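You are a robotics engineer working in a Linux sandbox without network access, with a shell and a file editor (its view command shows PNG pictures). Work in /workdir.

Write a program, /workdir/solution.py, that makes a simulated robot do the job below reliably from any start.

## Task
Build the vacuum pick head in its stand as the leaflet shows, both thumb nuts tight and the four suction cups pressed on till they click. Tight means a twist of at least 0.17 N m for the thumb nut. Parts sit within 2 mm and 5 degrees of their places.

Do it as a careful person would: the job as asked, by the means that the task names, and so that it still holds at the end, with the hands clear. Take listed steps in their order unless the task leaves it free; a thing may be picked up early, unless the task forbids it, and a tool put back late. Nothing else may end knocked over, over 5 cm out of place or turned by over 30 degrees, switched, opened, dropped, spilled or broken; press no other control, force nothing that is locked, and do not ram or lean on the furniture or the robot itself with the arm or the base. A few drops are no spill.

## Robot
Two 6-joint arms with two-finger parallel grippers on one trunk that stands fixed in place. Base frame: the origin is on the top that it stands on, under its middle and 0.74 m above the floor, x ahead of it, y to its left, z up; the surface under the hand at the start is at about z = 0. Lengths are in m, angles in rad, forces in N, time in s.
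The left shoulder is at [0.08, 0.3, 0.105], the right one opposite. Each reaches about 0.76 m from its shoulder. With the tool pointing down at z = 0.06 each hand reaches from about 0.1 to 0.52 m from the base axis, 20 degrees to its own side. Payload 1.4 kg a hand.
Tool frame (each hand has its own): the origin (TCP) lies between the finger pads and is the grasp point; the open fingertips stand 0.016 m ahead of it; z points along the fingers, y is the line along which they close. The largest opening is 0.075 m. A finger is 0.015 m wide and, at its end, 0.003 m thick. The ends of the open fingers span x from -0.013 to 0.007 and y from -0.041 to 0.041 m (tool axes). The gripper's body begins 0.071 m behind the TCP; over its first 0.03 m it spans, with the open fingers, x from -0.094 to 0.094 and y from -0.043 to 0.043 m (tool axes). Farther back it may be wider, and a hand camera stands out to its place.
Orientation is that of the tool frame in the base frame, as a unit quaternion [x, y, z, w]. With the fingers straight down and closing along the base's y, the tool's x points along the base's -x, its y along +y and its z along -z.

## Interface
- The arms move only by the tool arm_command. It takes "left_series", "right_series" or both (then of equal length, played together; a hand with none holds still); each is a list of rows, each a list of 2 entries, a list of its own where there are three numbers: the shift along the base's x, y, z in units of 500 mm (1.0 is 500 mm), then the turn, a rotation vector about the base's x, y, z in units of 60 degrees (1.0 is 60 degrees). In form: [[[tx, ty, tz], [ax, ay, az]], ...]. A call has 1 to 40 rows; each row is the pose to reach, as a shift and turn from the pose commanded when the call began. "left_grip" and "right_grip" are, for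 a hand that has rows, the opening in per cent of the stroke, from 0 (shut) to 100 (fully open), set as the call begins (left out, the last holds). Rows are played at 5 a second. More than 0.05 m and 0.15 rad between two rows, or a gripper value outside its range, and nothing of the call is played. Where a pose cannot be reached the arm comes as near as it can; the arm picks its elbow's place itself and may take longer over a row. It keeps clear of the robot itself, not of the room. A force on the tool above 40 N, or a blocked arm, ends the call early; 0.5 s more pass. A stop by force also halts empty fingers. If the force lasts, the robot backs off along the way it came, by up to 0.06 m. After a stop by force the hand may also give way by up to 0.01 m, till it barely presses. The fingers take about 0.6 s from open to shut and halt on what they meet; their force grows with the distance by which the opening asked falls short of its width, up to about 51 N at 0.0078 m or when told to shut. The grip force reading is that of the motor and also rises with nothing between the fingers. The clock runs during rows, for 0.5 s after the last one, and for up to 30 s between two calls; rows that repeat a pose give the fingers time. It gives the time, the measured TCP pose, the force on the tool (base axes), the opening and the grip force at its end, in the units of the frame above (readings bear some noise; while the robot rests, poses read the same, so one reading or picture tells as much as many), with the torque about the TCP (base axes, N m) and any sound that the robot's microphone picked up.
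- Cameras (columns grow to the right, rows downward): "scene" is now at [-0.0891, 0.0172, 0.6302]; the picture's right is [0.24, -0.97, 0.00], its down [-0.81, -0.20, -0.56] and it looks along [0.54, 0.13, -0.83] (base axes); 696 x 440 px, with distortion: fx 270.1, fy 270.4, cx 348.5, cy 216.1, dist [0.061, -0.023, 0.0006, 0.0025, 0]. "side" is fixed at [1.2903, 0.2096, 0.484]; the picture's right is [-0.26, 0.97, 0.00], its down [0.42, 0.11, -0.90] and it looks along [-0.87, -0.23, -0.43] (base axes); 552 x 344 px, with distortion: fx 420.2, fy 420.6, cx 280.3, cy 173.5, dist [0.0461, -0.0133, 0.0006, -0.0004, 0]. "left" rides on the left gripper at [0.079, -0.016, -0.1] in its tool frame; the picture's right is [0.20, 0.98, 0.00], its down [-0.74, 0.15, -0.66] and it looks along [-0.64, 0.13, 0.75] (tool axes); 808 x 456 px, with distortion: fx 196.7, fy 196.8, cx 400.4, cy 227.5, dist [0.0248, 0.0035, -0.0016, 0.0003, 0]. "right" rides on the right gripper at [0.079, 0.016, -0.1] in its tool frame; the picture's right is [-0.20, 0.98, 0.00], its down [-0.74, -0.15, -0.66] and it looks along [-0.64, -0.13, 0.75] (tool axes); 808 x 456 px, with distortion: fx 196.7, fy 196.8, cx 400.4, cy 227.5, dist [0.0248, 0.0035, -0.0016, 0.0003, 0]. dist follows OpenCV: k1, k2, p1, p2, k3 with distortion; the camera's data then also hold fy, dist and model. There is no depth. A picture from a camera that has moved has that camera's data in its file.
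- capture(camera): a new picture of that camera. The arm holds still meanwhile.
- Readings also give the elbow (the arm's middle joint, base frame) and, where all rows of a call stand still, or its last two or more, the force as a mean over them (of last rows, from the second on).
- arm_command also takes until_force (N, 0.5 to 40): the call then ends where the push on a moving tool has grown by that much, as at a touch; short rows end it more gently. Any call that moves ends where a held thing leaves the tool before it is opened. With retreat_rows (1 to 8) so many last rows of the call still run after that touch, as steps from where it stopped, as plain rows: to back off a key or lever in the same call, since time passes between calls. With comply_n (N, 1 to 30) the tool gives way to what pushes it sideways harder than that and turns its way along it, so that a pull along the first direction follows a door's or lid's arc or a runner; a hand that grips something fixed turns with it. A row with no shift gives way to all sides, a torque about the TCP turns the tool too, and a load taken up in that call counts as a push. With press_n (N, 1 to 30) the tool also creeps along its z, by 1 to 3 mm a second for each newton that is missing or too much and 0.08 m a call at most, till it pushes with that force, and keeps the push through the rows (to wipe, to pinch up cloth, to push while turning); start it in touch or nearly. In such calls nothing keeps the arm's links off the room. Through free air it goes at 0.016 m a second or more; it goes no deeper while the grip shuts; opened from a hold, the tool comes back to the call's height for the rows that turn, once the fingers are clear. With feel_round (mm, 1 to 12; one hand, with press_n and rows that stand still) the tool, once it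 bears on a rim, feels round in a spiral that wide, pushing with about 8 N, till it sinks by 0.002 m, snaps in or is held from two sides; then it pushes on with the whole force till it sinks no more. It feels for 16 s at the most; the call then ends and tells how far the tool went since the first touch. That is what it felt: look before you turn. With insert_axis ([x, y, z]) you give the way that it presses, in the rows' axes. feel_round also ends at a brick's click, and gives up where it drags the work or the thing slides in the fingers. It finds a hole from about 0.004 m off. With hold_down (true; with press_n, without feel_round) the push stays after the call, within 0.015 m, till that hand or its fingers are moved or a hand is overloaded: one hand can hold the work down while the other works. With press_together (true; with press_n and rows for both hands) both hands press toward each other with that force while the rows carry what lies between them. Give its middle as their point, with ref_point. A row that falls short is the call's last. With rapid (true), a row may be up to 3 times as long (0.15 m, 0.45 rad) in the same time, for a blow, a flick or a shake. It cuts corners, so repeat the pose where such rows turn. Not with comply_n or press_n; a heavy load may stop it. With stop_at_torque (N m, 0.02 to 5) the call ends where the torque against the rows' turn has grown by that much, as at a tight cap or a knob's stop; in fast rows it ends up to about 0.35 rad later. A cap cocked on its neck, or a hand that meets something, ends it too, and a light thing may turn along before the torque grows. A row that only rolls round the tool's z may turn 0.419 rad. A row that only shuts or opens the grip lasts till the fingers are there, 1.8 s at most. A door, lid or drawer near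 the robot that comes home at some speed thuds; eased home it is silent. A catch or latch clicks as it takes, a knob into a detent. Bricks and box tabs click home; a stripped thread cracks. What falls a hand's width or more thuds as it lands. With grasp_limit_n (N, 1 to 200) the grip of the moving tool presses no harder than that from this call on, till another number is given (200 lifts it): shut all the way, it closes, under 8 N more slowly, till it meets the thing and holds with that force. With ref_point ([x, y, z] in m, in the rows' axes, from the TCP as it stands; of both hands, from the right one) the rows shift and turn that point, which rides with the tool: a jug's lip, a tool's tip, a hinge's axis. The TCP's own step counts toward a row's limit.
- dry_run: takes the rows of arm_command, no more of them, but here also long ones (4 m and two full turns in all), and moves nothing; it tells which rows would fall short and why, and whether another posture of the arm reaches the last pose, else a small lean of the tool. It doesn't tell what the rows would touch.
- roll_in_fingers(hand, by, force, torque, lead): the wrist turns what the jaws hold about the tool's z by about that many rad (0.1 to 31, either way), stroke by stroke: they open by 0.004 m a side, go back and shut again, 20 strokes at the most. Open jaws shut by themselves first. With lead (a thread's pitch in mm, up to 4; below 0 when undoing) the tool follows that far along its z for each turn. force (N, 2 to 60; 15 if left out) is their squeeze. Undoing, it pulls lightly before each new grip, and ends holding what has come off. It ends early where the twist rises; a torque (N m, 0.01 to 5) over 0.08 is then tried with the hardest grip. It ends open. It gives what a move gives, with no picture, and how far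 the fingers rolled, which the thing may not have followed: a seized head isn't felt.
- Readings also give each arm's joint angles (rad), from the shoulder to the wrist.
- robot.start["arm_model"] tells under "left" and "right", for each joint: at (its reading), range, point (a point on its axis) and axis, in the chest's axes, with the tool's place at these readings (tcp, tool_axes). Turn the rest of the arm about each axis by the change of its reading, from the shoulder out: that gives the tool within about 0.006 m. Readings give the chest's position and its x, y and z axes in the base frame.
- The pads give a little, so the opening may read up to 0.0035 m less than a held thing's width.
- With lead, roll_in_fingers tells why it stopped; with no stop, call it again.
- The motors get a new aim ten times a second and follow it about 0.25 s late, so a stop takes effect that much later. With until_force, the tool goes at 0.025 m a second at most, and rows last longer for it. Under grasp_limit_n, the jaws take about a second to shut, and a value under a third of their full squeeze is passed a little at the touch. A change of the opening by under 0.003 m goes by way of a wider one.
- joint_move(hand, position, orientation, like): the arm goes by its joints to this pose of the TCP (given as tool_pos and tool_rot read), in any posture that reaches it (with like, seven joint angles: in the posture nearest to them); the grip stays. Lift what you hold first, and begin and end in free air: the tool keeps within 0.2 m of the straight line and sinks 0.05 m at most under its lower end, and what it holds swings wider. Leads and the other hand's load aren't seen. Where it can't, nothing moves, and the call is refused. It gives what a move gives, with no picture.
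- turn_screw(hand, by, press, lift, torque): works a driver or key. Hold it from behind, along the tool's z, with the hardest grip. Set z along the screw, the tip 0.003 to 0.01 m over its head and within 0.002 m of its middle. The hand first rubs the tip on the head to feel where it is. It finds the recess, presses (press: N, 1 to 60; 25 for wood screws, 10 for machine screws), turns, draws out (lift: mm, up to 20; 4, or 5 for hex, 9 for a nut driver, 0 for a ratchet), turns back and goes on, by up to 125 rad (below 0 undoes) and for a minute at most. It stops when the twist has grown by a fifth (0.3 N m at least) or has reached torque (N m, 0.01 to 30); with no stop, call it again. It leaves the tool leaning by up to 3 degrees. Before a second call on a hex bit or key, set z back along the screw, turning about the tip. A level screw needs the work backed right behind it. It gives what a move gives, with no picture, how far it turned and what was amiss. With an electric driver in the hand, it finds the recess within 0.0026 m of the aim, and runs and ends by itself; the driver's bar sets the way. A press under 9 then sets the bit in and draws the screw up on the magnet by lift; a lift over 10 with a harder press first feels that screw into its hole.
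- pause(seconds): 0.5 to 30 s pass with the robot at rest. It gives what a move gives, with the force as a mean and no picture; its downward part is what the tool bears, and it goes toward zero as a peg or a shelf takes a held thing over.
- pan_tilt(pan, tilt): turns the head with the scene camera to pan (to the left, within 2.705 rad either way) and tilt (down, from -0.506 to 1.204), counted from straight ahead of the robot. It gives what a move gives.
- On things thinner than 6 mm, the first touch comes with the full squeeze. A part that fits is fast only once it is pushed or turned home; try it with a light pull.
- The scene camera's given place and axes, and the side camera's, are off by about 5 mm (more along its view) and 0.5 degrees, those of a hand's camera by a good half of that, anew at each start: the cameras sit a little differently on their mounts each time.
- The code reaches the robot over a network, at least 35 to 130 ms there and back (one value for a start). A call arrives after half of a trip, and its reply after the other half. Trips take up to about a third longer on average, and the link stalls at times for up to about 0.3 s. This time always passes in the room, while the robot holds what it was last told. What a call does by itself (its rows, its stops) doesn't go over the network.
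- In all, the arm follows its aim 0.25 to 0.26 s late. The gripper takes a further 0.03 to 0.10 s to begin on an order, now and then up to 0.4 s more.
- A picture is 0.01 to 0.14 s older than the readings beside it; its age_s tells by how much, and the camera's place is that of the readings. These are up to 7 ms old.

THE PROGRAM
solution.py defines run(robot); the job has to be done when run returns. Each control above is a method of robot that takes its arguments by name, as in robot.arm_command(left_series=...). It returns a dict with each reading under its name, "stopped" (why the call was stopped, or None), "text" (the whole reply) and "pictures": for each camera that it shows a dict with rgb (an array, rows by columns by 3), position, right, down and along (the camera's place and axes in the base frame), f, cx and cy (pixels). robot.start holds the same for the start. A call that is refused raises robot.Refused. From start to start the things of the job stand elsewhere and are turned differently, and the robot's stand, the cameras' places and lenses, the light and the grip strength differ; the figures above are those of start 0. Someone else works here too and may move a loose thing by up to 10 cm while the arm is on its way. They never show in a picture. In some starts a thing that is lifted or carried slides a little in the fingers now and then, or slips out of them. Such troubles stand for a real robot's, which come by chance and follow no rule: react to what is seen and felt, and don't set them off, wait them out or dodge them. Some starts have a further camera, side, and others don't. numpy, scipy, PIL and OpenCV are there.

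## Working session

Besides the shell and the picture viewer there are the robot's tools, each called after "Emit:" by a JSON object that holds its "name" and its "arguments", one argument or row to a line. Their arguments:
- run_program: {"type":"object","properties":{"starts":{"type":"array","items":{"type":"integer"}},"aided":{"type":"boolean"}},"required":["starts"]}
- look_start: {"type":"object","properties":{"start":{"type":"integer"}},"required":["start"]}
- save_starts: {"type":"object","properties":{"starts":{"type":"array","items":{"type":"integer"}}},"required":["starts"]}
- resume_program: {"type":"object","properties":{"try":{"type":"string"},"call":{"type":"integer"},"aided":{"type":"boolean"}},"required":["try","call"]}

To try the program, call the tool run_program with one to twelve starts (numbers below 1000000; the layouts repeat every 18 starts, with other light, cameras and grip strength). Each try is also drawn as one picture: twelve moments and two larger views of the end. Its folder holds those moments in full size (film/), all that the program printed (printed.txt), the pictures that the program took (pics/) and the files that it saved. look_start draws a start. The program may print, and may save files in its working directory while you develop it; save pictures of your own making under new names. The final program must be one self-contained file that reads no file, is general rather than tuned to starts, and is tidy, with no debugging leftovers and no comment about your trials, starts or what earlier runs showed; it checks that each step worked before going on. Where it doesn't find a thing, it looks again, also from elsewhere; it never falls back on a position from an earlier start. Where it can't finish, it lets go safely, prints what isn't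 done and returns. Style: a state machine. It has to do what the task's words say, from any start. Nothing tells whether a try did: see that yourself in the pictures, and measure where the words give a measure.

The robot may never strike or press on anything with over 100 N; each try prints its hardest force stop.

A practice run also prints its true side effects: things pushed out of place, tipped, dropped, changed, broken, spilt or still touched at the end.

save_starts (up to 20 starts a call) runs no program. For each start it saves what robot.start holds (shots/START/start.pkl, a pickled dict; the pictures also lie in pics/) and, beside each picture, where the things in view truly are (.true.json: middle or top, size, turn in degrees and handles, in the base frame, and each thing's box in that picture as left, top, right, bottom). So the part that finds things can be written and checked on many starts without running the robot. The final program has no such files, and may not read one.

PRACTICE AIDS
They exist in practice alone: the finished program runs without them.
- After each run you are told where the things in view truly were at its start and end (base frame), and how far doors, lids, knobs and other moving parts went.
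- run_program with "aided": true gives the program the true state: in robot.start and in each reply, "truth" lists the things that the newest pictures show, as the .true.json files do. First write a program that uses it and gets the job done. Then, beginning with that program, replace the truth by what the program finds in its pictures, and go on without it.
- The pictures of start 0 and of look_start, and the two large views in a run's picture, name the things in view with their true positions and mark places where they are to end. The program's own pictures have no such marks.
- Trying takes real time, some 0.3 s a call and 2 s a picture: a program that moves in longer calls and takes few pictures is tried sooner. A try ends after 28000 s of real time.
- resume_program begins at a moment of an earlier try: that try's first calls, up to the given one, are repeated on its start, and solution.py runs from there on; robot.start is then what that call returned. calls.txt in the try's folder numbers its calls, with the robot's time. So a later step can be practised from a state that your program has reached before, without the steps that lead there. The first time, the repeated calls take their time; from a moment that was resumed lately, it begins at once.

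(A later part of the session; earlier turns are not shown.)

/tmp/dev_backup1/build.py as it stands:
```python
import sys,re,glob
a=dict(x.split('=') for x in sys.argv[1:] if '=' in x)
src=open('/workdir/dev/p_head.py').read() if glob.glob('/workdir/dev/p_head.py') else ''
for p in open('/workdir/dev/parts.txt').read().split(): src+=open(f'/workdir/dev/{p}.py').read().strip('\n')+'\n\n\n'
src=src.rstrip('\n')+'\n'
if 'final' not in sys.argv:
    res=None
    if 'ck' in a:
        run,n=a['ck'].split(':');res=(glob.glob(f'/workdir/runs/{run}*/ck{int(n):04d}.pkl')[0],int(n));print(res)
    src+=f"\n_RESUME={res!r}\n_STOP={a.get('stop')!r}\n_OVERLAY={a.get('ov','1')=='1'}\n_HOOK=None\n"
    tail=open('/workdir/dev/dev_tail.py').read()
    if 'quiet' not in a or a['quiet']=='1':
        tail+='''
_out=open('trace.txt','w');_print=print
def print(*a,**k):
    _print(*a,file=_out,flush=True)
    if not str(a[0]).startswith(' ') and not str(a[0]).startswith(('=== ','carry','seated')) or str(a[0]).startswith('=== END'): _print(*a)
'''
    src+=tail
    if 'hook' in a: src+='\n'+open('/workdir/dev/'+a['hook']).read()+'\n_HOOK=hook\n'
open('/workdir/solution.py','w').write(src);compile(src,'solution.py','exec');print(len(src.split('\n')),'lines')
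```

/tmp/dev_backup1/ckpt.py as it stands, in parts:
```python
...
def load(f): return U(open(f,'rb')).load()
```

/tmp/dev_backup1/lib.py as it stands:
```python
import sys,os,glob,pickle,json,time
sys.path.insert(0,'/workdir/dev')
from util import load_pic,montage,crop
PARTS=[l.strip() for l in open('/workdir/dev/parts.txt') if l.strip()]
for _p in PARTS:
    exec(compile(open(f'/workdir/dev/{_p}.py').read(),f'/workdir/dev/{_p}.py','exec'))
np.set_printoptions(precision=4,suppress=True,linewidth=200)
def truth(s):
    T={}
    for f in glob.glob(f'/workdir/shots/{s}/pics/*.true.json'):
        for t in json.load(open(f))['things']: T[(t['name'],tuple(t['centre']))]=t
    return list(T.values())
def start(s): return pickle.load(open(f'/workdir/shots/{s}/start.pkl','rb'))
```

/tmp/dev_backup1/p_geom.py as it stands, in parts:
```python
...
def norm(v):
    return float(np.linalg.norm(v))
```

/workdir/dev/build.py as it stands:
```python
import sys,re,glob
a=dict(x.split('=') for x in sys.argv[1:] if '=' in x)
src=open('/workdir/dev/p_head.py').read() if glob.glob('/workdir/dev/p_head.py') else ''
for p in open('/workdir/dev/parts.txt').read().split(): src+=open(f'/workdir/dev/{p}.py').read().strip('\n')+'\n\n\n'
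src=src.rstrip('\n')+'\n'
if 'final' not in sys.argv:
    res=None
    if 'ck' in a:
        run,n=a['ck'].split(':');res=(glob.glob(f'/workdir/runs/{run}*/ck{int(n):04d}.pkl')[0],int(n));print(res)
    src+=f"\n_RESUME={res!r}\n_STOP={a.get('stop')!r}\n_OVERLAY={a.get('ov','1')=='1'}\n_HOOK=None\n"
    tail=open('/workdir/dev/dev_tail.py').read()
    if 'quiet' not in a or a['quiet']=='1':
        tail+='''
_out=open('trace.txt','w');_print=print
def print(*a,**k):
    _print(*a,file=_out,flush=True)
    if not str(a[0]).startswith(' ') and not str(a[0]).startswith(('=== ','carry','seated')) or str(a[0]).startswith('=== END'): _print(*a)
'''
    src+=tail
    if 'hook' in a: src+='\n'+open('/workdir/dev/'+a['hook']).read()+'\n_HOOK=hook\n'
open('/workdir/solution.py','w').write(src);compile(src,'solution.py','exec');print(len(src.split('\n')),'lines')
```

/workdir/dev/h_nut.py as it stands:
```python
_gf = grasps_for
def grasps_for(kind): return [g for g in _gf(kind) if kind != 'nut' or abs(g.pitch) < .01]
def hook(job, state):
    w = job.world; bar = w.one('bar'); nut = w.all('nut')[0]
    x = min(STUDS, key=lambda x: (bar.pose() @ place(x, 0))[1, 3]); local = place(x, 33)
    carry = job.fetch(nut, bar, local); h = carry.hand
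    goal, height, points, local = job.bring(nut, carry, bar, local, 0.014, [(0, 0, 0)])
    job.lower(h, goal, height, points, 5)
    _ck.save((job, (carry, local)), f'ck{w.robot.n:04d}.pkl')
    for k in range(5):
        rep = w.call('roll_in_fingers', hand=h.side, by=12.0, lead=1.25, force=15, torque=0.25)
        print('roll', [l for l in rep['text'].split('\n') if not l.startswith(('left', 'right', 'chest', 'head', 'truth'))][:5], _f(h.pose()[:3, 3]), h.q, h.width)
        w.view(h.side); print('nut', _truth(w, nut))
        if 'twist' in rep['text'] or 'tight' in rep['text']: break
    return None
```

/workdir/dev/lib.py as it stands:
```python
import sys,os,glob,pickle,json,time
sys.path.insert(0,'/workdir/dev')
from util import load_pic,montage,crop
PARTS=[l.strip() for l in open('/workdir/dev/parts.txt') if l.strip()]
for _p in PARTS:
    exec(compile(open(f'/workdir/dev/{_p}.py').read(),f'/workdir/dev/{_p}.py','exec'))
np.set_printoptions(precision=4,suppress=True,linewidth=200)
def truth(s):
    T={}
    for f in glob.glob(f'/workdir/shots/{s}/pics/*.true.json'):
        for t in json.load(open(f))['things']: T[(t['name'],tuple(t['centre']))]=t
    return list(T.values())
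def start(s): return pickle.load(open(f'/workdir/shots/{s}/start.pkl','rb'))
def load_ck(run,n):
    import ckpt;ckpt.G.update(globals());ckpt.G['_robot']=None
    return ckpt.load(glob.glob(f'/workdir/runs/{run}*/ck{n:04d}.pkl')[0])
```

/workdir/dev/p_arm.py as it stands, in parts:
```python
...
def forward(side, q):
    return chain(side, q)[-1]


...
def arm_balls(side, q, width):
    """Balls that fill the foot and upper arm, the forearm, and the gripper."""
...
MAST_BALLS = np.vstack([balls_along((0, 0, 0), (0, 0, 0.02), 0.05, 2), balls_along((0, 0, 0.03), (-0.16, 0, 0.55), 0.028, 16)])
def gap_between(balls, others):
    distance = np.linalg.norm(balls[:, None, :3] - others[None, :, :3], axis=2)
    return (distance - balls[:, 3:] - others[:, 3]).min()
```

```bash
cd /workdir/dev; cat p_shape.py p_view.py p_fit.py p_survey.py
```

```text
# ---------------------------------------------------------------- shapes

class Shape:
    """A rigid thing made of boxes and turned bodies; its sizes are given in millimetres."""

    def __init__(self, spacing=3.0):
        self.spacing = spacing * MM
        self.boxes, self.cylinders, self.cones, self.hulls = [], [], [], []
        self.samples = []           # point, tangent and the normals of the two faces that meet there
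        self.table = None

    def line(self, a, b, normal=UP, other=UP):
        a, b = np.array(a, float) * MM, np.array(b, float) * MM
        n = max(1, int(norm(b - a) / self.spacing - 0.27))
        for t in (np.arange(n) + 1) / (n + 1):
            self.samples.append(np.r_[a + t * (b - a), (b - a) / norm(b - a), normal, other])
        return self

    def box(self, lo, hi, edges="top side foot"):
        lo, hi = np.array(lo, float), np.array(hi, float)
        self.boxes.append((lo * MM, hi * MM))
        axes = np.eye(3)
        for k in range(3):
            i, j = (k + 1) % 3, (k + 2) % 3
            for si in (-1, 1):
                for sj in (-1, 1):
                    a = lo.copy()
                    a[i], a[j] = (hi if si > 0 else lo)[i], (hi if sj > 0 else lo)[j]
                    b = a.copy()
                    b[k] = hi[k]
                    if ("side" if k == 2 else "top" if a[2] == hi[2] else "foot") in edges:
                        self.line(a, b, si * axes[i], sj * axes[j])
        return self

    def hull(self, points):
        """A convex body that only serves to hide other things."""
        self.hulls.append(np.unique(ConvexHull(np.array(points) * MM).equations.round(6), axis=0))
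        return self

    def ring(self, x, y, z, r, faces=((0, 1), (0, 1))):
        """A level circle; faces holds the (outward, upward) normals of the surfaces that meet in it."""
        n = max(12, int(2 * np.pi * r * MM / self.spacing * 1.5 + 0.27))
        for a in 2 * np.pi * (np.arange(n) + 0.5) / n:
            out = np.array([np.cos(a), np.sin(a), 0])
            self.samples.append(np.r_[(np.array([x, y, z]) + r * out) * MM, np.cross(UP, out),
                                      faces[0][0] * out + faces[0][1] * UP, faces[1][0] * out + faces[1][1] * UP])
        return self

    def turned(self, x, y, z0, z1, r0, r1=None, rims="top foot"):
        r1 = r0 if r1 is None else r1
        self.cylinders.append(np.array([x, y, z0, z1, min(r0, r1)]) * MM)
        n = max(1, int((z1 - z0) * MM / self.spacing * 1.5 - 0.27))
        for t in (np.arange(n) + 1) / (n + 1):
            self.cones.append([x * MM, y * MM, (z0 + t * (z1 - z0)) * MM, (r0 + t * (r1 - r0)) * MM,
                               (r1 - r0) / (z1 - z0)])
        wall = (z1 - z0, r0 - r1)
        if "top" in rims:
            self.ring(x, y, z1, r1, (wall, (0, 1)))
        if "foot" in rims:
            self.ring(x, y, z0, r0, (wall, (0, -1)))
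        return self

    def outline(self, eye):
        """Edge points, their tangents and whether they face an eye at this place (own frame)."""
        if self.table is None:
            self.table = np.array(self.samples).reshape(-1, 12), np.array(self.cones).reshape(-1, 5)
        samples, cones = self.table
        sight = eye - samples[:, :3]
        points, tangents = [samples[:, :3]], [samples[:, 3:6]]
        facing = [np.maximum((sight * samples[:, 6:9]).sum(1), (sight * samples[:, 9:]).sum(1)) > 0]
        x, y, z, r, slope = cones.T
        cosine = (r + (eye[2] - z) * slope) / np.maximum(np.hypot(eye[0] - x, eye[1] - y), 1e-6)
        for side in (-1, 1):
            a = np.arctan2(eye[1] - y, eye[0] - x) + side * np.arccos(np.clip(cosine, -1, 1))
            points.append(np.c_[x + r * np.cos(a), y + r * np.sin(a), z])
            tangents.append(np.c_[slope * np.cos(a), slope * np.sin(a), np.ones(len(a))])
            facing.append(np.abs(cosine) < 0.95)
        return np.vstack(points), np.vstack(tangents), np.concatenate(facing)

    def hides(self, eye, points, grow):
        """Which points this shape, grown by so much, hides from the eye (own frame)."""
        d = points - eye
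        d = np.where(np.abs(d) < 1e-9, 1e-9, d)
        hidden = np.zeros(len(points), bool)
        for lo, hi in self.boxes:
            a, b = (lo - grow - eye) / d, (hi + grow - eye) / d
            hidden |= np.maximum(np.minimum(a, b).max(1), 0) < np.minimum(np.maximum(a, b).min(1), 1)
        for planes in self.hulls:
            rate = d @ planes[:, :3].T
            at = (grow - planes[:, :3] @ eye - planes[:, 3]) / np.where(np.abs(rate) < 1e-9, 1e-9, rate)
            hidden |= np.where(rate < 0, at, 0).max(1) < np.where(rate < 0, 1, np.minimum(at, 1)).min(1)
        flat = (d[:, :2] ** 2).sum(1)
        for x, y, z0, z1, r in self.cylinders:
            o = eye[:2] - (x, y)
            middle = -(d[:, :2] @ o) / flat
            half = np.sqrt(np.maximum(middle ** 2 - (o @ o - (r + grow) ** 2) / flat, 0))
            a, b = (z0 - grow - eye[2]) / d[:, 2], (z1 + grow - eye[2]) / d[:, 2]
            enter = np.maximum(np.maximum(middle - half, np.minimum(a, b)), 0)
            hidden |= enter < np.minimum(np.minimum(middle + half, np.maximum(a, b)), 1)
        return hidden

    def gaps(self, balls):
        """How far each ball (own frame) stays from this shape."""
        gaps = np.full(len(balls), np.inf)
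        for lo, hi in self.boxes:
            out = np.maximum(lo - balls[:, :3], balls[:, :3] - hi)
            gaps = np.minimum(gaps, np.linalg.norm(np.maximum(out, 0), axis=1) + np.minimum(out.max(1), 0))
        for x, y, z0, z1, r in self.cylinders:
            radial, axial = np.hypot(balls[:, 0] - x, balls[:, 1] - y) - r, np.maximum(z0 - balls[:, 2], balls[:, 2] - z1)
            gaps = np.minimum(gaps, np.hypot(np.maximum(radial, 0), np.maximum(axial, 0)) + np.minimum(np.maximum(radial, axial), 0))
        return gaps - balls[:, 3]

# ---------------------------------------------------------------- pictures

DIRECTIONS = np.array([d / norm(d) for d in np.mgrid[-1:2, -1:2, -1:2].reshape(3, -1).T if d.any()])


class View:
    """One picture with its camera."""

    def __init__(self, picture):
        self.rgb = np.ascontiguousarray(np.asarray(picture["rgb"])[:, :, :3]).astype(np.float32)
        self.height, self.width = self.rgb.shape[:2]
        self.focal = np.array([picture["f"], picture.get("fy", picture["f"])], float)
        self.centre = np.array([picture["cx"], picture["cy"]], float)
        self.dist = np.array(picture.get("dist", np.zeros(5)), float)
        axes = np.column_stack([picture["right"], picture["down"], picture["along"]])
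        u, _, vt = np.linalg.svd(axes)
        self.told = pose(u @ vt, picture["position"])
        self.blind = np.zeros((self.height, self.width), np.uint8)
        soft = cv2.GaussianBlur(self.rgb, (0, 0), 0.6)
        grey = soft.mean(2, keepdims=True)
        self.colours = np.ascontiguousarray((grey + 1.5 * (soft - grey)) / np.sqrt(3), np.float32)
        self.maps = {}

    def project(self, points):
        """Pixels of points in the camera's frame."""
        depth = np.maximum(points[..., 2], 1e-3)
        x, y = np.clip(points[..., 0] / depth, -3, 3), np.clip(points[..., 1] / depth, -3, 3)
        k1, k2, p1, p2, k3 = self.dist
        r2 = x * x + y * y
        rim = np.minimum(r2, 1.2 * ((self.width / 2) ** 2 + (self.height / 2) ** 2) / self.focal[0] ** 2)
        radial = 1 + rim * (k1 + rim * (k2 + rim * k3))
        u = x * radial + 2 * p1 * x * y + p2 * (r2 + 2 * x * x)
        v = y * radial + p1 * (r2 + 2 * y * y) + 2 * p2 * x * y
        return np.stack([u, v], -1) * self.focal + self.centre

    def rays(self, pixels):
        """Lines of sight in the camera's frame, one metre deep."""
        K = np.array([[self.focal[0], 0, self.centre[0]], [0, self.focal[1], self.centre[1]], [0, 0, 1]])
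        flat = cv2.undistortPoints(np.array(pixels, float).reshape(-1, 1, 2), K, self.dist).reshape(-1, 2)
        return np.c_[flat, np.ones(len(flat))]

    def shows(self, points, border=4):
        uv = self.project(points)
        inside = (points[:, 2] > 0.02) & (uv > border).all(1) & (uv < (self.width - border, self.height - border)).all(1)
        at = np.where(inside[:, None], uv, 0).round().astype(int)
        return inside & (self.blind[at[:, 1], at[:, 0]] == 0)

    def hide(self, points, margin):
        """Makes the view blind over the hull of these points (camera frame)."""
        hull = cv2.convexHull(self.project(points).round().astype(np.int32))
        cv2.fillConvexPoly(self.blind, hull, 1)
        if margin:
            cv2.polylines(self.blind, [hull], True, 1, 2 * margin)

    def hide_balls(self, balls):
        """Makes the view blind over these balls (camera frame)."""
        for ball in balls[balls[:, 2] > balls[:, 3] + 0.02]:
            self.hide(ball[:3] + ball[3] * DIRECTIONS, 0)

    def sample(self, image, pixels):
        pixels = np.asarray(pixels, np.float32)
        return cv2.remap(image, pixels[..., 0], pixels[..., 1], cv2.INTER_LINEAR, borderMode=cv2.BORDER_REPLICATE)

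    def edges_across(self, pixels, normals, reach):
        """Offsets and strengths of the four clearest edges along each normal."""
        steps = np.arange(-np.ceil(reach) - 1.5, np.ceil(reach) + 1.6, 0.5)
        line = pixels[:, None] + steps[None, :, None] * normals[:, None]
        along = normals[:, None, ::-1] * (1, -1)
        profile = sum(self.sample(self.colours, line + t * along) for t in (-1, 0, 1)) / 3
        slope = np.linalg.norm(profile[:, 2:] - profile[:, :-2], axis=2)
        slope[:, 1:-1] = (slope[:, :-2] + 2 * slope[:, 1:-1] + slope[:, 2:]) / 4
        left, middle, right = slope[:, :-2], slope[:, 1:-1], slope[:, 2:]
        strength = np.where((middle > left) & (middle >= right), middle, 0)
        offset = steps[2:-2] + 0.25 * (left - right) / np.minimum(left - 2 * middle + right, -1e-6)
        best = np.argsort(-strength, axis=1)[:, :4]
        return np.take_along_axis(offset, best, 1), np.take_along_axis(strength, best, 1)

    def edge_maps(self, blur):
        """For each of eight directions, how clear an edge with that normal lies near each pixel."""
        if blur not in self.maps:
            gx = cv2.Sobel(self.colours, cv2.CV_32F, 1, 0, scale=1 / 8)
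            gy = cv2.Sobel(self.colours, cv2.CV_32F, 0, 1, scale=1 / 8)
            xx, xy, yy = (gx * gx).sum(2), (gx * gy).sum(2), (gy * gy).sum(2)
            size = np.sqrt(xx + yy)
            clear = size ** 2 / (size ** 2 + 30) * size / (cv2.dilate(size, np.ones((5, 5))) + 1e-3)
            angle = np.arctan2(2 * xy, xx - yy)
            layers = [clear * np.maximum(np.cos(angle - k * np.pi / 4), 0) ** 3 for k in range(8)]
            self.maps[blur] = np.stack([cv2.GaussianBlur(m.astype(np.float32), (0, 0), blur) for m in layers])
        return self.maps[blur]


# ---------------------------------------------------------------- fitting shapes to pictures

class Outline:
    """The visible edge points of some shapes in a view, and how they move with the unknowns.

    poses_of(x) gives the pose of every shape in the camera's frame. Only the shapes
    listed in `used` give points; all of them can hide points."""

    def __init__(self, view, shapes, poses_of, x, used, groups):
        self.view, self.poses_of = view, poses_of
        poses = poses_of(x)
        back = [inverse(T) for T in poses]
        own, ahead, owner = [np.zeros((0, 3))], [np.zeros((0, 3))], [np.zeros(0, int)]
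        for k in used:
            points, tangents, facing = shapes[k].outline(back[k][:3, 3])
            keep = facing & view.shows(apply(poses[k], points))
            own.append(points[keep])
            ahead.append(points[keep] + tangents[keep] * shapes[k].spacing)
            owner.append(np.full(keep.sum(), k))
        self.own, self.owner = np.vstack(own), np.concatenate(owner)
        seen = self.in_camera(poses)
        step = view.project(self.in_camera(poses, np.vstack(ahead))) - view.project(seen)
        length = np.linalg.norm(step, axis=1)
        keep = length > 0.15
        group = np.asarray(groups)[self.owner]
        for k, shape in enumerate(shapes):
            grow = np.where(group == groups[k], -0.5 * MM, 1.2 * MM)
            for amount in np.unique(grow):
                some = keep & (grow == amount)
                keep[some] = ~shape.hides(back[k][:3, 3], apply(back[k], seen[some]), amount)
        self.own, self.owner = self.own[keep], self.owner[keep]
        self.normals = step[keep][:, ::-1] * (1, -1) / length[keep, None]
        self.share = np.minimum(length[keep] / 3, 1)

    def in_camera(self, poses, points=None):
        T = np.asarray(poses)[self.owner]
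        return np.einsum("nij,nj->ni", T[:, :3, :3], self.own if points is None else points) + T[:, :3, 3]

    def pixels(self, x):
        return self.view.project(self.in_camera(self.poses_of(x)))

    def slopes(self, x, basis):
        """Pixel shift of each point per unit of each column of the basis."""
        at = self.pixels(x)
        return np.stack([(self.pixels(x + 1e-4 * b) - at) * 1e4 for b in basis.T], -1)


def search_outline(outline, x, basis, rng):
    """Coarse search for the mix of the basis' columns that lays the outline on the picture's edges."""
    view = outline.view
    some = rng.choice(len(outline.own), 260, p=outline.share / outline.share.sum())
    at, slopes = outline.pixels(x)[some], outline.slopes(x, basis)[some]
    layer = (np.arctan2(outline.normals[some, 1], outline.normals[some, 0]) * 8 / np.pi).round().astype(int) % 8
    _, spread, modes = np.linalg.svd(slopes.reshape(-1, slopes.shape[2]) / np.sqrt(len(some)), full_matrices=False)
    modes, spread = modes[spread > 0.3], spread[spread > 0.3]
    if not len(modes):
        return np.zeros(basis.shape[1])
    slopes = (slopes @ modes.T).astype(np.float32)
    best = np.zeros((1, len(modes)))
    stages = [(5.0, np.inf, 5000), (3.0, 4.0, 2500), (3.0, 2.0, 2000), (1.5, 1.5, 2000), (1.5, 0.7, 1500)]
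    if spread[0] < 5:
        stages = [(3.0, np.inf, 1500)] + stages[3:]
    for blur, pixels, count in stages:
        jitter = rng.standard_normal((count, len(modes))) * np.minimum(1.2, pixels / spread)
        tries = np.vstack([best, best[rng.integers(len(best), size=count)] + jitter])
        uv = at + (tries.astype(np.float32) @ slopes.reshape(-1, len(modes)).T).reshape(len(tries), -1, 2) + 0.5
        u, v = np.clip(uv[..., 0], 0, view.width - 1).astype(int), np.clip(uv[..., 1], 0, view.height - 1).astype(int)
        score = view.edge_maps(blur)[layer, v, u].mean(1)
        score = score / max(score.max(), 1e-6) - 0.006 * (tries ** 2).sum(1)
        best = tries[np.argsort(-score)[:40 if blur > 2 else 15]]
    return best[0] @ modes


class Fit:
    """Fits unknowns x, with a prior mean and covariance, so that shapes lie on a view's edges.

    `active` lists the unknowns that the poses depend on; the others follow by their correlation."""

    def __init__(self, view, shapes, poses_of, mean, cov, used=None, groups=None, active=None, seed=0):
        used = range(len(shapes)) if used is None else used
        groups = [0] * len(shapes) if groups is None else groups
        active = np.arange(len(mean)) if active is None else active
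        size, axes = np.linalg.eigh(cov[np.ix_(active, active)])
        full = cov[:, active] @ axes[:, size > 1e-10] / np.sqrt(size[size > 1e-10])
        self.x, self.cov, self.surprise = np.array(mean, float), cov, 0.0
        self.owner, self.share, self.found = np.zeros(0, int), np.zeros(0), np.zeros(0, bool)
        outline = Outline(view, shapes, poses_of, self.x, used, groups)
        if len(outline.own) < 6:
            return
        slopes = outline.slopes(self.x, full)
        _, spread, modes = np.linalg.svd(slopes.reshape(-1, full.shape[1]), full_matrices=False)
        basis = full @ modes[spread > 0.05].T
        if not basis.shape[1]:
            basis = full @ modes[:1].T
        mix = search_outline(outline, self.x, basis, np.random.default_rng(seed))
        information = np.eye(len(mix))
        for reach in (4.0, 2.5, 1.5):
            self.x = mean + basis @ mix
            outline = Outline(view, shapes, poses_of, self.x, used, groups)
            if len(outline.own) < 6:
                return
            self.pixels = outline.pixels(self.x)
            offsets, strengths = view.edges_across(self.pixels, outline.normals, reach + 0.5)
            clear = strengths ** 2 / (strengths ** 2 + 30) * np.sqrt(strengths / (strengths.max(1, keepdims=True) + 1e-6))
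            slopes = np.einsum("nk,nkj->nj", outline.normals, outline.slopes(self.x, basis))
            start, rows = mix.copy(), np.arange(len(offsets))
            for width in reach * np.array([1, 0.85, 0.7, 0.6, 0.6]):
                gaps = offsets - (slopes @ (mix - start))[:, None]
                weights = clear * np.maximum(1 - (gaps / (1.5 * width)) ** 2, 0) ** 2
                pick = weights.argmax(1)
                self.gaps, self.weights = gaps[rows, pick], weights[rows, pick] * outline.share / 0.7 ** 2
                information = np.eye(len(mix)) + (slopes.T * self.weights) @ slopes
                mix = mix + np.linalg.solve(information, slopes.T @ (self.weights * self.gaps) - mix)
        self.x = mean + basis @ mix
        self.cov = cov - basis @ (np.eye(len(mix)) - np.linalg.inv(information)) @ basis.T
        self.surprise = norm(mix)
        self.outline, self.owner, self.share = outline, outline.owner, outline.share
        self.targets = self.pixels + outline.normals * offsets[rows, pick][:, None]
        self.found = (np.abs(self.gaps) < 1.0) & (strengths[rows, pick] > 3.5)

    def support(self, shapes=None):
        """The share of these shapes' visible outline that lies on edges, and how many points that is."""
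        some = np.ones(len(self.owner), bool) if shapes is None else np.isin(self.owner, shapes)
        found = self.share[some & self.found].sum()
        return found / max(self.share[some].sum(), 1e-6), found



# ---------------------------------------------------------------- finding things in the head camera's picture

CELL = 0.004
GRID_X, GRID_Y = np.arange(-0.2, 1.05, CELL), np.arange(-0.7, 0.85, CELL)


def patch(x0, x1, y0, y1):
    return np.mgrid[x0:x1 + 0.1:2.0, y0:y1 + 0.1:2.0].reshape(2, -1).T


def frame(length, width):
    points = patch(-length, length, -width, width)
    return points[(np.abs(points) > (length - 5, width - 5)).any(1)]


def spots(places, length, width):
    return np.vstack([patch(x - length, x + length, -width, width) for x in places])


# The look of each thing: points (mm), their height, the colour expected there and its weight.
LOOKS = {
    "leaflet": [(patch(-200, 200, -88, -78), 27, "pale", 1), (patch(-200, 200, -32, -22), 133, "pale", 1),
                (patch(-200, 200, 24, 34), 243, "pale", 1), (patch(-200, 200, -125, -108), 0, "pale", -1.5),
                (patch(-200, 200, 50, 60), 290, "pale", -1), (spots((-230, 230), 8, 6) + (0, -60), 70, "pale", -1)],
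    "stand": [(spots((-91, 91), 16, 22), 50, "dark", 2), (patch(-30, 30, -20, 20), 8, "dark", -0.5),
              (frame(131, 41), 8, "green", -1), (frame(148, 58), 0, "green", 1)],
    "plate rest": [(frame(100, 13), 21, "orange", 2), (frame(114, 27), 21, "orange", -1)],
    "board": [(spots(STORED, 5, 5), 25, "blue", 2), (frame(97, 17), 10, "pale", 1), (frame(114, 34), 0, "green", 1),
              (spots((-50, 0, 50), 3, 3), 25, "blue", -0.5)],
    "block": [(frame(97, 17), 20, "pale", 2), (frame(118, 38), 10, "green", 1.5), (spots(STORED, 5, 5), 35, "blue", -0.7)],
    "bar rest": [(frame(100, 15), 56, "green", -1), (frame(100, 15), 56, "dark", -0.5), (frame(100, 15), 56, "orange", -0.5),
                 (frame(82, 27), 15, "green", -1), (frame(125, 50), 30, "green", 1.5)],
    "nut": [(frame(9, 9), 12, "brass", 2), (frame(24, 24), 6, "green", 1), (frame(24, 24), 6, "brass", -1)],
}


def colour_maps(view):
    """How much each pixel is (1) or isn't (-1) of each colour; 0 where the view is blind."""
    red, green, blue = np.log(cv2.GaussianBlur(view.rgb, (0, 0), 0.6) + 8).transpose(2, 0, 1)
    warm, cold = red - green, blue - green
    table = (warm < -0.12) & (cold < 0.03) & (view.blind == 0)
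    if table.sum() < 100:
        table = view.blind == 0
    light = (red + green + blue) / 3
    light = light - np.median(light[table])
    off_table = warm - 0.55 * np.median(warm[table])
    levels = {"green": np.minimum(-off_table, 0.12 - cold) / 0.05, "orange": (warm - 0.33) / 0.1,
              "blue": np.minimum(cold - 0.33, -warm + 0.05) / 0.1,
              "brass": np.minimum(np.minimum(warm - cold - 0.3, 0.42 - warm), warm + 0.12) / 0.08,
              "dark": np.minimum(-light - 0.2, 0.3 - cold) / 0.15,
              "pale": np.minimum(np.minimum(light + 0.1, off_table), 0.3 - np.abs(warm - cold)) / 0.08}
    return {name: np.where(view.blind == 0, np.clip(level, -1, 1), 0).astype(np.float32) for name, level in levels.items()}


class Overview:
    """The head camera's picture, laid flat on the table at whatever height is asked for."""

    def __init__(self, view, camera):
        self.view, self.camera, self.pixels = view, camera, {}
        self.colours = colour_maps(view)

    def flat(self, colour, height):
        if height not in self.pixels:
            x, y = np.meshgrid(GRID_X, GRID_Y, indexing="ij")
            points = apply(inverse(self.camera), np.stack([x, y, np.full(x.shape, height * MM)], -1))
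            self.pixels[height] = np.where(points[..., 2:] > 0.05, self.view.project(points), -9).astype(np.float32)
        return cv2.remap(self.colours[colour], self.pixels[height], None, cv2.INTER_LINEAR)

    def candidates(self, kind, count):
        """The places (score, x, y, yaw) that look most like this kind of thing."""
        probes = LOOKS[kind]
        maps = [self.flat(colour, height) for _, height, colour, _ in probes]
        size = int(max(np.linalg.norm(points, axis=1).max() for points, *_ in probes) * MM / CELL) + 2
        yaws = [0.0] if kind == "nut" else np.arange(0, 360 if kind == "leaflet" else 180, 6) * DEG
        best, best_yaw = np.full(maps[0].shape, -9.0), np.zeros(maps[0].shape)
        for yaw in yaws:
            score = 0
            for (points, _, _, weight), image in zip(probes, maps):
                kernel = np.zeros((2 * size + 1,) * 2, np.float32)
                cells = (points @ rot_z(yaw)[:2, :2].T * MM / CELL).round().astype(int) + size
                np.add.at(kernel, tuple(cells.T), weight / len(cells))
                score = score + cv2.filter2D(image, -1, kernel, borderType=cv2.BORDER_CONSTANT)
            best_yaw[score > best] = yaw
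            best = np.maximum(best, score)
        found = []
        for _ in range(count):
            i, j = np.unravel_index(best.argmax(), best.shape)
            found.append((best[i, j] / sum(abs(p[3]) for p in probes), GRID_X[i], GRID_Y[j], best_yaw[i, j]))
            cv2.circle(best, (int(j), int(i)), 6 if kind == "nut" else 15, -9, -1)
        return found

    def refine(self, kind, x, y, yaw):
        """Lays the thing's outline on the picture; gives its place and the share of the outline found."""
        items = [(kind, pose())] + [(load, place(along, z)) for load, along, z in LOADS[kind]]
        back = inverse(self.camera)
        spread = (0.015, 0.015, 0.06) if kind == "leaflet" else (0.006, 0.006, 0.05 * (kind != "nut"))
        fit = Fit(self.view, [SHAPES[k] for k, _ in items], lambda v: [back @ flat_pose(*v) @ T for _, T in items],
                  np.array([x, y, yaw]), np.diag(np.square(spread)))
        return fit.x, fit.support()[0]

    def cover(self, kind, T):
        """Takes a thing that has been found out of the search for the others."""
        solids = [(kind, T)] + [(load, T @ place(along, z)) for load, along, z in LOADS[kind]]
        for name, at in solids:
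            for lo, hi in SHAPES[name].boxes:
                corners = np.array(np.meshgrid(*zip(lo, hi))).reshape(3, -1).T
                self.view.hide(apply(inverse(self.camera) @ at, corners), 0)
        for image in self.colours.values():
            image[self.view.blind > 0] = 0
```

```bash
cd /workdir; ls runs/014_start9 runs/011_start9 | head -120; cat runs/014_start9/printed.txt | head -30; ls /workdir/pics | head -40; ls start0/pics
```

```text
runs/011_start9:
calls.txt
ck0000.pkl
ck0005.pkl
ck0007.pkl
ck0046.pkl
ck0080.pkl
ck0109.pkl
ck0138.pkl
ck0166.pkl
ck0204.pkl
film
film.png
log.pkl
ov0009.jpg
ov0012.jpg
ov0014.jpg
ov0016.jpg
ov0019.jpg
ov0021.jpg
ov0023.jpg
ov0029.jpg
ov0035.jpg
ov0041.jpg
ov0044.jpg
ov0046.jpg
ov0051.jpg
ov0054.jpg
ov0056.jpg
ov0058.jpg
ov0060.jpg
ov0062.jpg
ov0064.jpg
ov0066.jpg
ov0075.jpg
ov0078.jpg
ov0080.jpg
ov0082.jpg
ov0085.jpg
ov0087.jpg
ov0089.jpg
ov0091.jpg
ov0093.jpg
ov0095.jpg
ov0097.jpg
ov0104.jpg
ov0107.jpg
ov0109.jpg
ov0111.jpg
ov0114.jpg
ov0116.jpg
ov0118.jpg
ov0120.jpg
ov0122.jpg
ov0124.jpg
ov0133.jpg
ov0136.jpg
ov0138.jpg
ov0140.jpg
ov0143.jpg
ov0145.jpg
ov0147.jpg
ov0149.jpg
ov0151.jpg
ov0153.jpg
ov0161.jpg
ov0164.jpg
ov0166.jpg
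ov0170.jpg
ov0173.jpg
ov0175.jpg
ov0177.jpg
ov0180.jpg
ov0182.jpg
ov0184.jpg
ov0199.jpg
ov0202.jpg
ov0204.jpg
pics
printed.txt
solution.py
trace.txt

runs/014_start9:
calls.txt
film
film.png
log.pkl
pics
printed.txt
solution.py
trace.txt
Traceback (most recent call last):
  File "solution.py", line 1577, in run
    if _HOOK: state = _HOOK(job, state)
                      ~~~~~^^^^^^^^^^^^
  File "solution.py", line 1597, in hook
    carry = job.fetch(nut, bar, local); h = carry.hand
  File "solution.py", line 1476, in fetch
    self.take(part, carry)
    ~~~~~~~~~^^^^^^^^^^^^^
  File "solution.py", line 1390, in take
    travel(hand, hand.joints_to(goal(LIFT[part.kind])), grasp.width + SPARE_OPENING)
    ~~~~~~^^^^^^^^^^^^^^^^^^^^^^^^^^^^^^^^^^^^^^^^^^^^^^^^^^^^^^^^^^^^^^^^^^^^^^^^^^
  File "solution.py", line 1233, in travel
    raise Trouble("the arm was stopped on its way")
<run_path>.Trouble: the arm was stopped on its way

a.png
b.png
c.png
d.png
m0.png
m1.png
med_left.png
med_right.png
000_left.json
000_left.png
000_right.json
000_right.png
000_scene.json
000_scene.png
000_side.json
000_side.png
```

View /workdir/start0/pics/000_scene.png

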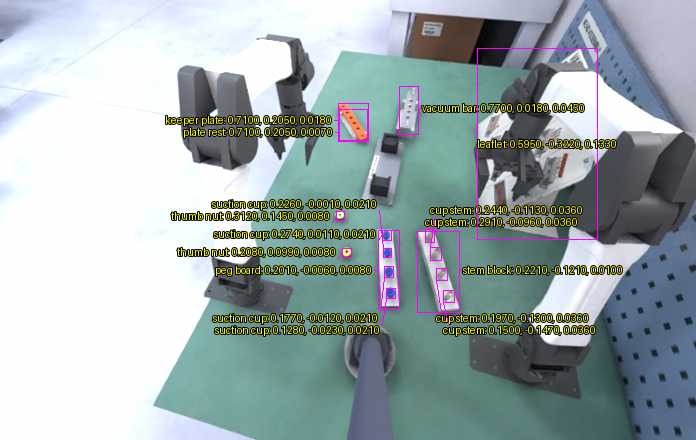

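View /workdir/runs/014_start9/film.png

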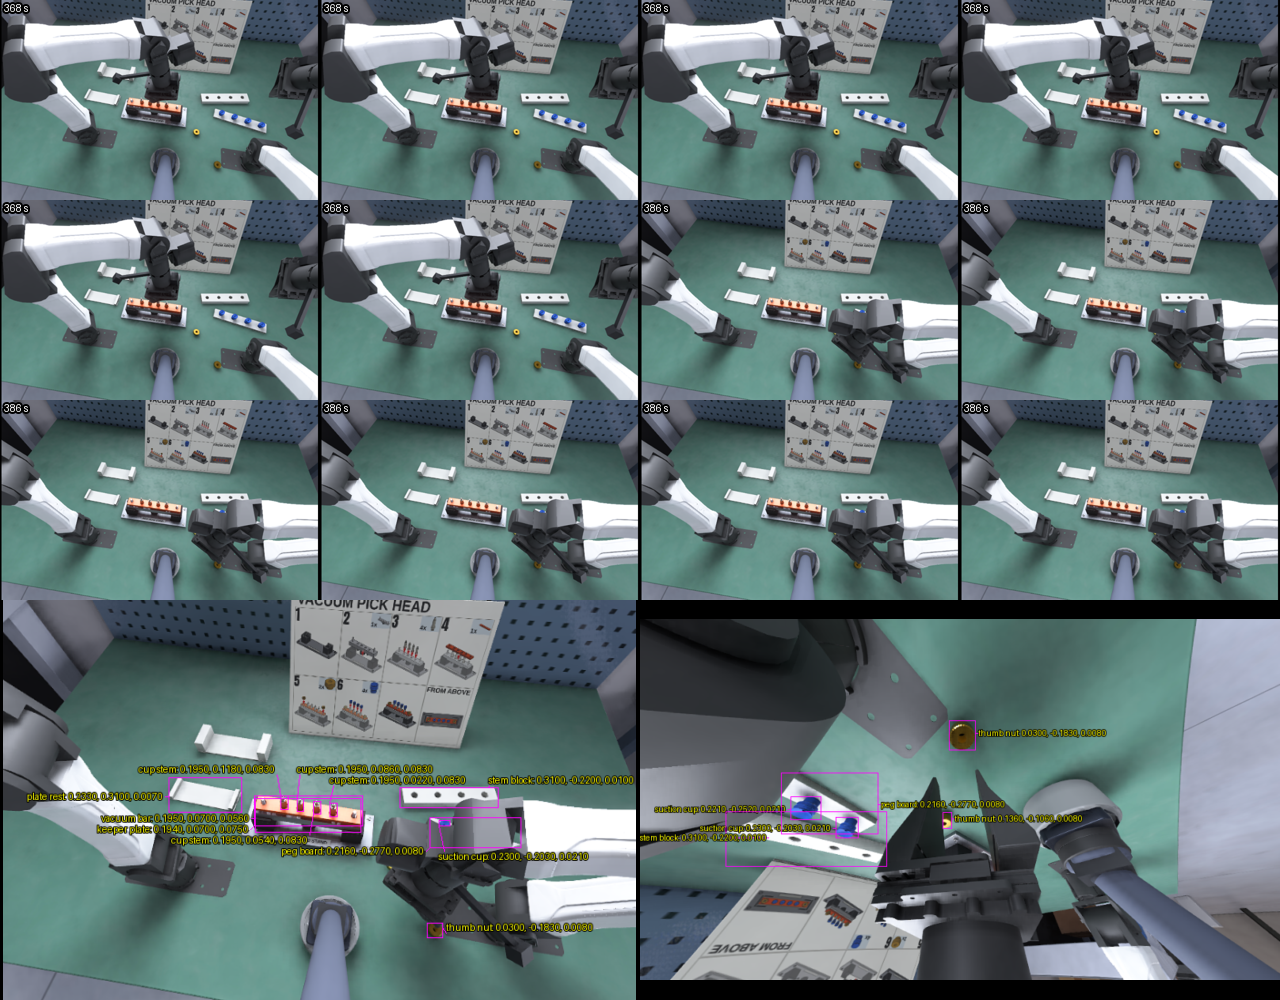

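```bash
cd /workdir/dev; cat fake.py t_plan.py; python3 -c "
from lib import *
for s in range(18):
    T=truth(s); g=lambda n:[t for t in T if t['name']==n]
    f=lambda t:'(%.3f %.3f %4.0f)'%(t['centre'][0],t['centre'][1],t['yaw'] or 0)
    names=['assembly stand','stand','vacuum bar','keeper plate','stem block','peg board','thumb nut']
    print(s,' '.join(n.split()[-1]+f(t) for n in names for t in g(n)))
print(set(t['name'] for t in T))
"
```

```text
STAND={9:(.195,.07,-90),13:(.195,.07,-90),14:(.195,.07,-90),2:(.4,.265,-135),3:(.4,.265,-135),4:(.4,.265,-135),5:(.4,.265,-135),8:(.4,.265,-135),12:(.4,.265,-135),15:(.4,.265,-135),17:(.4,.265,-135),7:(.33,.335,-135),
 0:(.52,.045,180),1:(.52,.045,180),6:(.52,.045,180),10:(.52,.045,180),11:(.47,.105,180),16:(.47,.105,180)}
LEAF={9:(.55,-.04,-90),13:(.555,0,-91),14:(.56,0.01,-82),2:(.623,-.011,224),4:(.537,-.024,224),5:(.63,.015,240),8:(.6,0,217),12:(.554,-.062,236),15:(.736,.093,237)}
class FakeRobot: pass
def fake_world(s,park=True):
    r=FakeRobot();r.start=start(s);w=World(r);z=np.zeros(6)
    def add(kind,x,y,yaw):
        t=w.add(kind,None,flat_pose(x,y,yaw*DEG),z)
        for k,a,h in LOADS[kind]: w.add(k,t,place(a,h),z)
    add('stand',*STAND[s]);N={'leaflet':'leaflet','keeper plate':'plate rest','vacuum bar':'bar rest','stem block':'block','peg board':'board','thumb nut':'nut'}
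    for t in truth(s):
        if t['name'] in N: add(N[t['name']],*t['centre'][:2],t['yaw'])
    if not w.one('leaflet'): add('leaflet',*LEAF[s])
    if not w.one('board'): add('board',.215,.035,39)
    if park:
        for h in w.hands.values(): h.q=np.array([-1.0,-0.9,2.3,0.3,1.57,0])
    return w
exec(open('/workdir/dev/lib.py').read());exec(open('/workdir/dev/fake.py').read())
def show(w,part,parent,local):
    t=time.time();g=[parent.pose()@local];c=Carry(w,part,g+[g[0]@pose(rot_z(np.pi))]*(part.kind in('bar','plate')));part.put(parent,local,np.zeros(6))
    if c.cost==np.inf: return part.kind+' NONE'
    G=c.grasp;return f"{part.kind[:2]}:{c.hand.side[0]} {c.cost:.1f} p{G.pitch/DEG:.0f}"+(f" x{G.at[0]*1e3:.0f} y{G.yaw/DEG:.0f} r{G.roll/DEG:.0f}" if G.yaw is not None else '')+f'({time.time()-t:.0f}s)'
for s in map(int,sys.argv[1:]):
    w=fake_world(s);bar=w.one('bar');o=[show(w,bar,w.one('stand'),place(0,44))]
    holes=sorted(HOLES,key=lambda x:-norm((bar.pose()@place(x,0))[:3,3]-w.one('block').pose()[:3,3]))
    for p,x in zip(w.all('stem'),holes): o.append(show(w,p,bar,place(x,22)))
    o.append(show(w,w.one('plate'),bar,place(0,25)))
    for p,x in zip(w.all('nut'),STUDS): o.append(show(w,p,bar,place(x,42)))
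    for p,x in zip(w.all('cup'),holes): o.append(show(w,p,bar,place(x,22+36)))
    print(s,' | '.join(o),flush=True)
0 bar(0.770 0.018 -180) plate(0.710 0.205 -144) block(0.221 -0.121 -160) board(0.201 -0.006 -167) nut(0.312 0.145 -114) nut(0.208 0.099  -52)
1 bar(0.727 -0.020 -165) plate(0.807 0.170 -160) block(0.189 -0.130 -150) board(0.260 0.024 -173) nut(0.291 0.145  -79) nut(0.244 0.209  -55)
2 bar(0.700 0.446 -152) plate(0.600 0.550  -97) block(0.331 -0.007 -120) board(0.255 0.050 -137) nut(0.122 0.228  -36) nut(0.137 -0.027  -67)
3 bar(0.654 0.398 -149) plate(0.521 0.525 -113) block(0.353 0.016 -118) nut(0.130 0.152  -64) nut(0.048 0.134  -30)
4 bar(0.629 0.340 -159) plate(0.496 0.544 -156) block(0.322 0.013 -140) board(0.237 0.062 -124) nut(0.217 0.183  -81) nut(0.048 0.138  -29)
5 bar(0.670 0.365 -158) plate(0.510 0.501 -118) block(0.332 0.005 -146) board(0.220 0.065 -142) nut(0.174 0.108  -33) nut(0.083 0.059  -43)
6 bar(0.785 -0.073 -171) plate(0.772 0.158  162) block(0.282 -0.061 -167) board(0.179 0.025  179) nut(0.232 0.154  -84) nut(0.203 0.079  -92)
7 bar(0.623 0.506 -111) plate(0.513 0.629 -154) block(0.203 0.006 -151) board(0.135 0.109 -138) nut(0.094 0.189  -72) nut(-0.013 0.222  -52)
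8 bar(0.711 0.381 -130) plate(0.507 0.508 -162) block(0.365 0.043 -137) board(0.214 0.026 -150) nut(0.163 0.203  -60) nut(0.113 0.066  -11)
9 bar(0.377 0.284  -91) plate(0.233 0.310  -93) block(0.310 -0.220  -81) board(0.216 -0.277 -101) nut(0.136 -0.106   31) nut(0.030 -0.183    2)
10 bar(0.751 -0.025 -169) plate(0.744 0.188 -141) block(0.188 -0.090  153) board(0.228 0.033 -173) nut(0.370 0.207 -115) nut(0.255 0.097 -127)
11 bar(0.739 0.022  144) plate(0.694 0.201  148) block(0.135 -0.086  174) board(0.265 0.027  156) nut(0.223 0.239 -129) nut(0.110 0.071 -122)
12 bar(0.696 0.339 -122) plate(0.448 0.527 -133) block(0.352 -0.003 -136) board(0.229 0.042 -132) nut(0.248 0.168  -31) nut(0.162 0.152  -74)
13 bar(0.364 0.275  -92) plate(0.203 0.397  -77) block(0.325 -0.255 -104) board(0.226 -0.210  -94) nut(0.097 -0.138   13) nut(0.031 -0.143    9)
14 bar(0.347 0.260  -65) plate(0.162 0.366  -96) block(0.366 -0.198  -74) board(0.257 -0.204  -96) nut(0.085 -0.177    4) nut(0.169 -0.290    1)
15 bar(0.689 0.465 -154) plate(0.526 0.577 -125) block(0.362 0.002 -155) board(0.191 0.007 -150) nut(0.299 0.125  -44) nut(0.072 0.054  -30)
16 bar(0.776 0.012  176) plate(0.639 0.191  153) block(0.273 -0.045 -161) board(0.200 0.074 -174) nut(0.295 0.232  -66) nut(0.237 0.158  -89)
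17 bar(0.738 0.375 -111) plate(0.429 0.504 -111) block(0.333 -0.003 -116) board(0.233 0.035 -132) nut(0.200 0.107  -85) nut(0.172 0.197  -36)
{'keeper plate', 'plate rest', 'stem block', 'peg board', 'cup stem', 'leaflet', 'vacuum bar', 'suction cup', 'thumb nut'}
```

```bash
cd /workdir/dev; cat t_way.py | head -30; python3 -c "
from lib import *
log=pickle.load(open('/workdir/runs/014_start9/log.pkl','rb'))
n,name,k,rep=log[-1]
print(rep['text'][:1500])
prev=log[-2][3]
q0=np.delete(prev['right_joint angles'],2)
q=np.delete(rep['right_joint angles'],2);print(q0,q)
up,fo,gr=arm_balls('right',q,0.036)
print('gr-upper',gap_between(gr,up),'gr-mast',gap_between(gr,MAST_BALLS),'fore-mast',gap_between(fo,MAST_BALLS))
d=np.linalg.norm(gr[:,None,:3]-up[None,:,:3],axis=2)-gr[:,3:]-up[:,3];i,j=np.unravel_index(d.argmin(),d.shape);print(i,len(gr),gr[i],j,up[j])
print(forward('right',q))
"
```

```text
exec(open('lib.py').read())
job,_=load_ck('011_start9',204);w=job.world;bar=w.one('bar');nut=w.all('nut')[0]
_gf = grasps_for
def grasps_for(kind): return [g for g in _gf(kind) if kind != 'nut' or abs(g.pitch) < .01]
x = min(STUDS, key=lambda x: (bar.pose() @ place(x, 0))[1, 3]); local = place(x, 33)
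w.hands['left'].q=PARKED['left']
c=Carry(w,nut,[bar.pose()@local]);h=c.hand;print(h.side,h.q,nut.pose()[:3,3])
q=h.joints_to(shifted(c.grasp.tool(nut.pose(),c.take_heading),.025*UP));print(q);r=Room(h)
print(r.gap(h.q,.036),r.gap(q,.036),[round(r.gap(a,.036),3) for a in np.linspace(h.q,q,15)])
t=time.time();print(r.way(h.q,q,.036),time.time()-t)
time: 385.6
left_tool_pos: [0.0062, 0.5946, 0.2047]
left_tool_rot: [0.758, -0.63, -0.129, -0.107]
left_contact_force: [0.2, 4.8, 4.2]
left_moment: [-0.05, -0.02, 0.06]
left_width: 0.0413
left_finger_force: 0.1
left_joint angles: [-1.752, 0.005, 0.0, 1.496, 1.304, 1.573, 0.002]
left_elbow: [0.0564, 0.3191, 0.3715]
right_tool_pos: [0.052, -0.17, 0.06]
right_tool_rot: [-0.483, 0.875, 0.031, 0.017]
right_contact_force: [1.7, -0.6, 2.0]
right_moment: [-0.08, -0.07, 0.09]
right_width: 0.0359
right_finger_force: 0.1
right_joint angles: [1.47, -0.463, 0.0, 2.429, 1.107, 1.564, 0.463]
right_elbow: [0.0499, -0.4006, 0.3433]
right hand out of reach, approached as far as the arm can: row 23 (row 23: the arm would meet the robot's body; short by 0.011 m and 0.052 rad)
right joints allow a turn about the tool's z of: [0.0, -0.349]
chest position: [-0.0, 0.0002, 0.1049]
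chest axes: [[1.0, 0.0, 0.0], [0.0, 1.0, 0.0], [0.0, 0.0, 1.0]]
head pan, tilt: [0.152, 1.031]
[ 0.    -0.696  1.986  1.295  1.58   0.   ] [ 1.47  -0.463  2.429  1.107  1.564  0.463]
gr-upper 0.03590143403668367 gr-mast 0.09452725286927251 fore-mast 0.1293082211306891
56 57 [-0.007  -0.2392  0.1614  0.016 ] 4 [ 0.06   -0.2997  0.1444  0.04  ]
[[-0.5342 -0.8454  0.0001  0.0523]
 [-0.8433  0.5329  0.0689 -0.1701]
 [-0.0583  0.0367 -0.9976  0.06  ]
 [ 0.      0.      0.      1.    ]]
```

```bash
cd /workdir/dev; sed -i "s/nut = w.all('nut')\[0\]/nut = max(w.all('nut'), key=lambda n: n.pose()[0, 3])/" h_nut.py; python3 build.py ck=011_start9:204 hook=h_nut.py
```

```text
('/workdir/runs/011_start9/ck0204.pkl', 204)
1609 lines
```

Emit:
{"name": "resume_program", "arguments": {
  "try": "011_start9",
  "call": 204,
  "aided": true
}}

```text
start 9: the program ran to its end; ended at 585 s after 60 calls; force stops 0; side effects: none; picture: runs/015_start9/film.png
truly, at the start (base frame, m): vacuum bar middle [0.377, 0.284, 0.045], turned -91.0 degrees; keeper plate middle [0.233, 0.31, 0.018], turned -93.0 degrees; cup stem middle [0.298, -0.146, 0.036], turned -81.0 degrees; cup stem middle [0.306, -0.196, 0.036], turned -81.0 degrees; cup stem middle [0.315, -0.245, 0.036], turned -81.0 degrees; cup stem middle [0.323, -0.294, 0.036], turned -81.0 degrees; suction cup middle [0.23, -0.203, 0.021], turned -101.0 degrees; suction cup middle [0.221, -0.252, 0.021], turned -101.0 degrees; suction cup middle [0.211, -0.301, 0.021], turned -101.0 degrees; suction cup middle [0.202, -0.35, 0.021], turned -101.0 degrees; thumb nut middle [0.136, -0.106, 0.008], turned 31.0 degrees; thumb nut middle [0.03, -0.183, 0.008], turned 2.0 degrees; bar rest middle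 [0.377, 0.284, 0.017], turned -91.0 degrees; stem block middle [0.31, -0.22, 0.01], turned -81.0 degrees; plate rest middle [0.233, 0.31, 0.007], turned -93.0 degrees; peg board middle [0.216, -0.277, 0.008], turned -101.0 degrees
truly, at the end (base frame, m): vacuum bar middle [0.195, 0.07, 0.056], turned 90.0 degrees; keeper plate middle [0.194, 0.071, 0.075], turned 90.0 degrees; cup stem middle [0.194, 0.023, 0.083], turned -27.0 degrees; cup stem middle [0.195, 0.055, 0.083], turned -24.0 degrees; cup stem middle [0.194, 0.086, 0.083], turned -19.0 degrees; cup stem middle [0.195, 0.118, 0.083], turned -11.0 degrees; suction cup middle [0.23, -0.203, 0.021], turned -101.0 degrees; suction cup middle [0.221, -0.252, 0.021], turned -101.0 degrees; suction cup middle [0.211, -0.301, 0.021], turned -101.0 degrees; suction cup middle [0.202, -0.35, 0.021], turned -101.0 degrees; thumb nut middle [0.195, -0.018, 0.094], turned -81.0 degrees; thumb nut middle [0.03, -0.183, 0.008], turned 2.0 degrees; stem block middle [0.31, -0.22, 0.01], turned -81.0 degrees; peg board middle [0.216, -0.277, 0.008], turned -101.0 degrees; leaflet middle [0.546, -0.041, 0.133], turned -88.0 degrees; plate rest middle [0.233, 0.31, 0.007], turned -93.0 degrees
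roll ['time: 469.2', 'fingers rolled: 2.147', 'strokes: 5', 'stopped: the arm has no room for the strokes'] [199.4 -19.2 101.7] [0.96  0.017 1.913 1.154 1.518 2.047] 0.0232
nut  true[195 -18 94] yaw-81.0 tilt0 err[4.7 -0.6 -10.6]
roll ['time: 529.9', 'fingers rolled: 0.052', 'strokes: 3'] [201.4 -19.9 83.4] [0.944 0.031 1.976 1.082 1.496 2.054] 0.0747
nut  true[195 -18 94] yaw-81.0 tilt0 err[6.4 -1.1 -28.9]
roll ['time: 580.0', 'fingers rolled: 0.0', 'strokes: 0', 'stopped: the grip shut on nothing'] [213.5 -38.6 89.8] [0.908 0.01  1.958 1.143 1.563 2.056] 0.0003
nut  true[195 -18 94] yaw-81.0 tilt0 err[19.1 -20.8 -22.4]
roll ['time: 582.3', 'fingers rolled: 0.0', 'strokes: 0', 'stopped: the jaws are shut, and hold nothing'] [213.5 -38.6 89.8] [0.908 0.01  1.959 1.143 1.563 2.056] 0.0003
nut  true[195 -18 94] yaw-81.0 tilt0 err[19.1 -20.8 -22.5]
roll ['time: 584.6', 'fingers rolled: 0.0', 'strokes: 0', 'stopped: the jaws are shut, and hold nothing'] [213.4 -38.7 89.7] [0.908 0.011 1.959 1.143 1.563 2.056] 0.0003
nut  true[195 -18 94] yaw-81.0 tilt0 err[19.0 -20.9 -22.6]
=== END None #264 t585 real296
```

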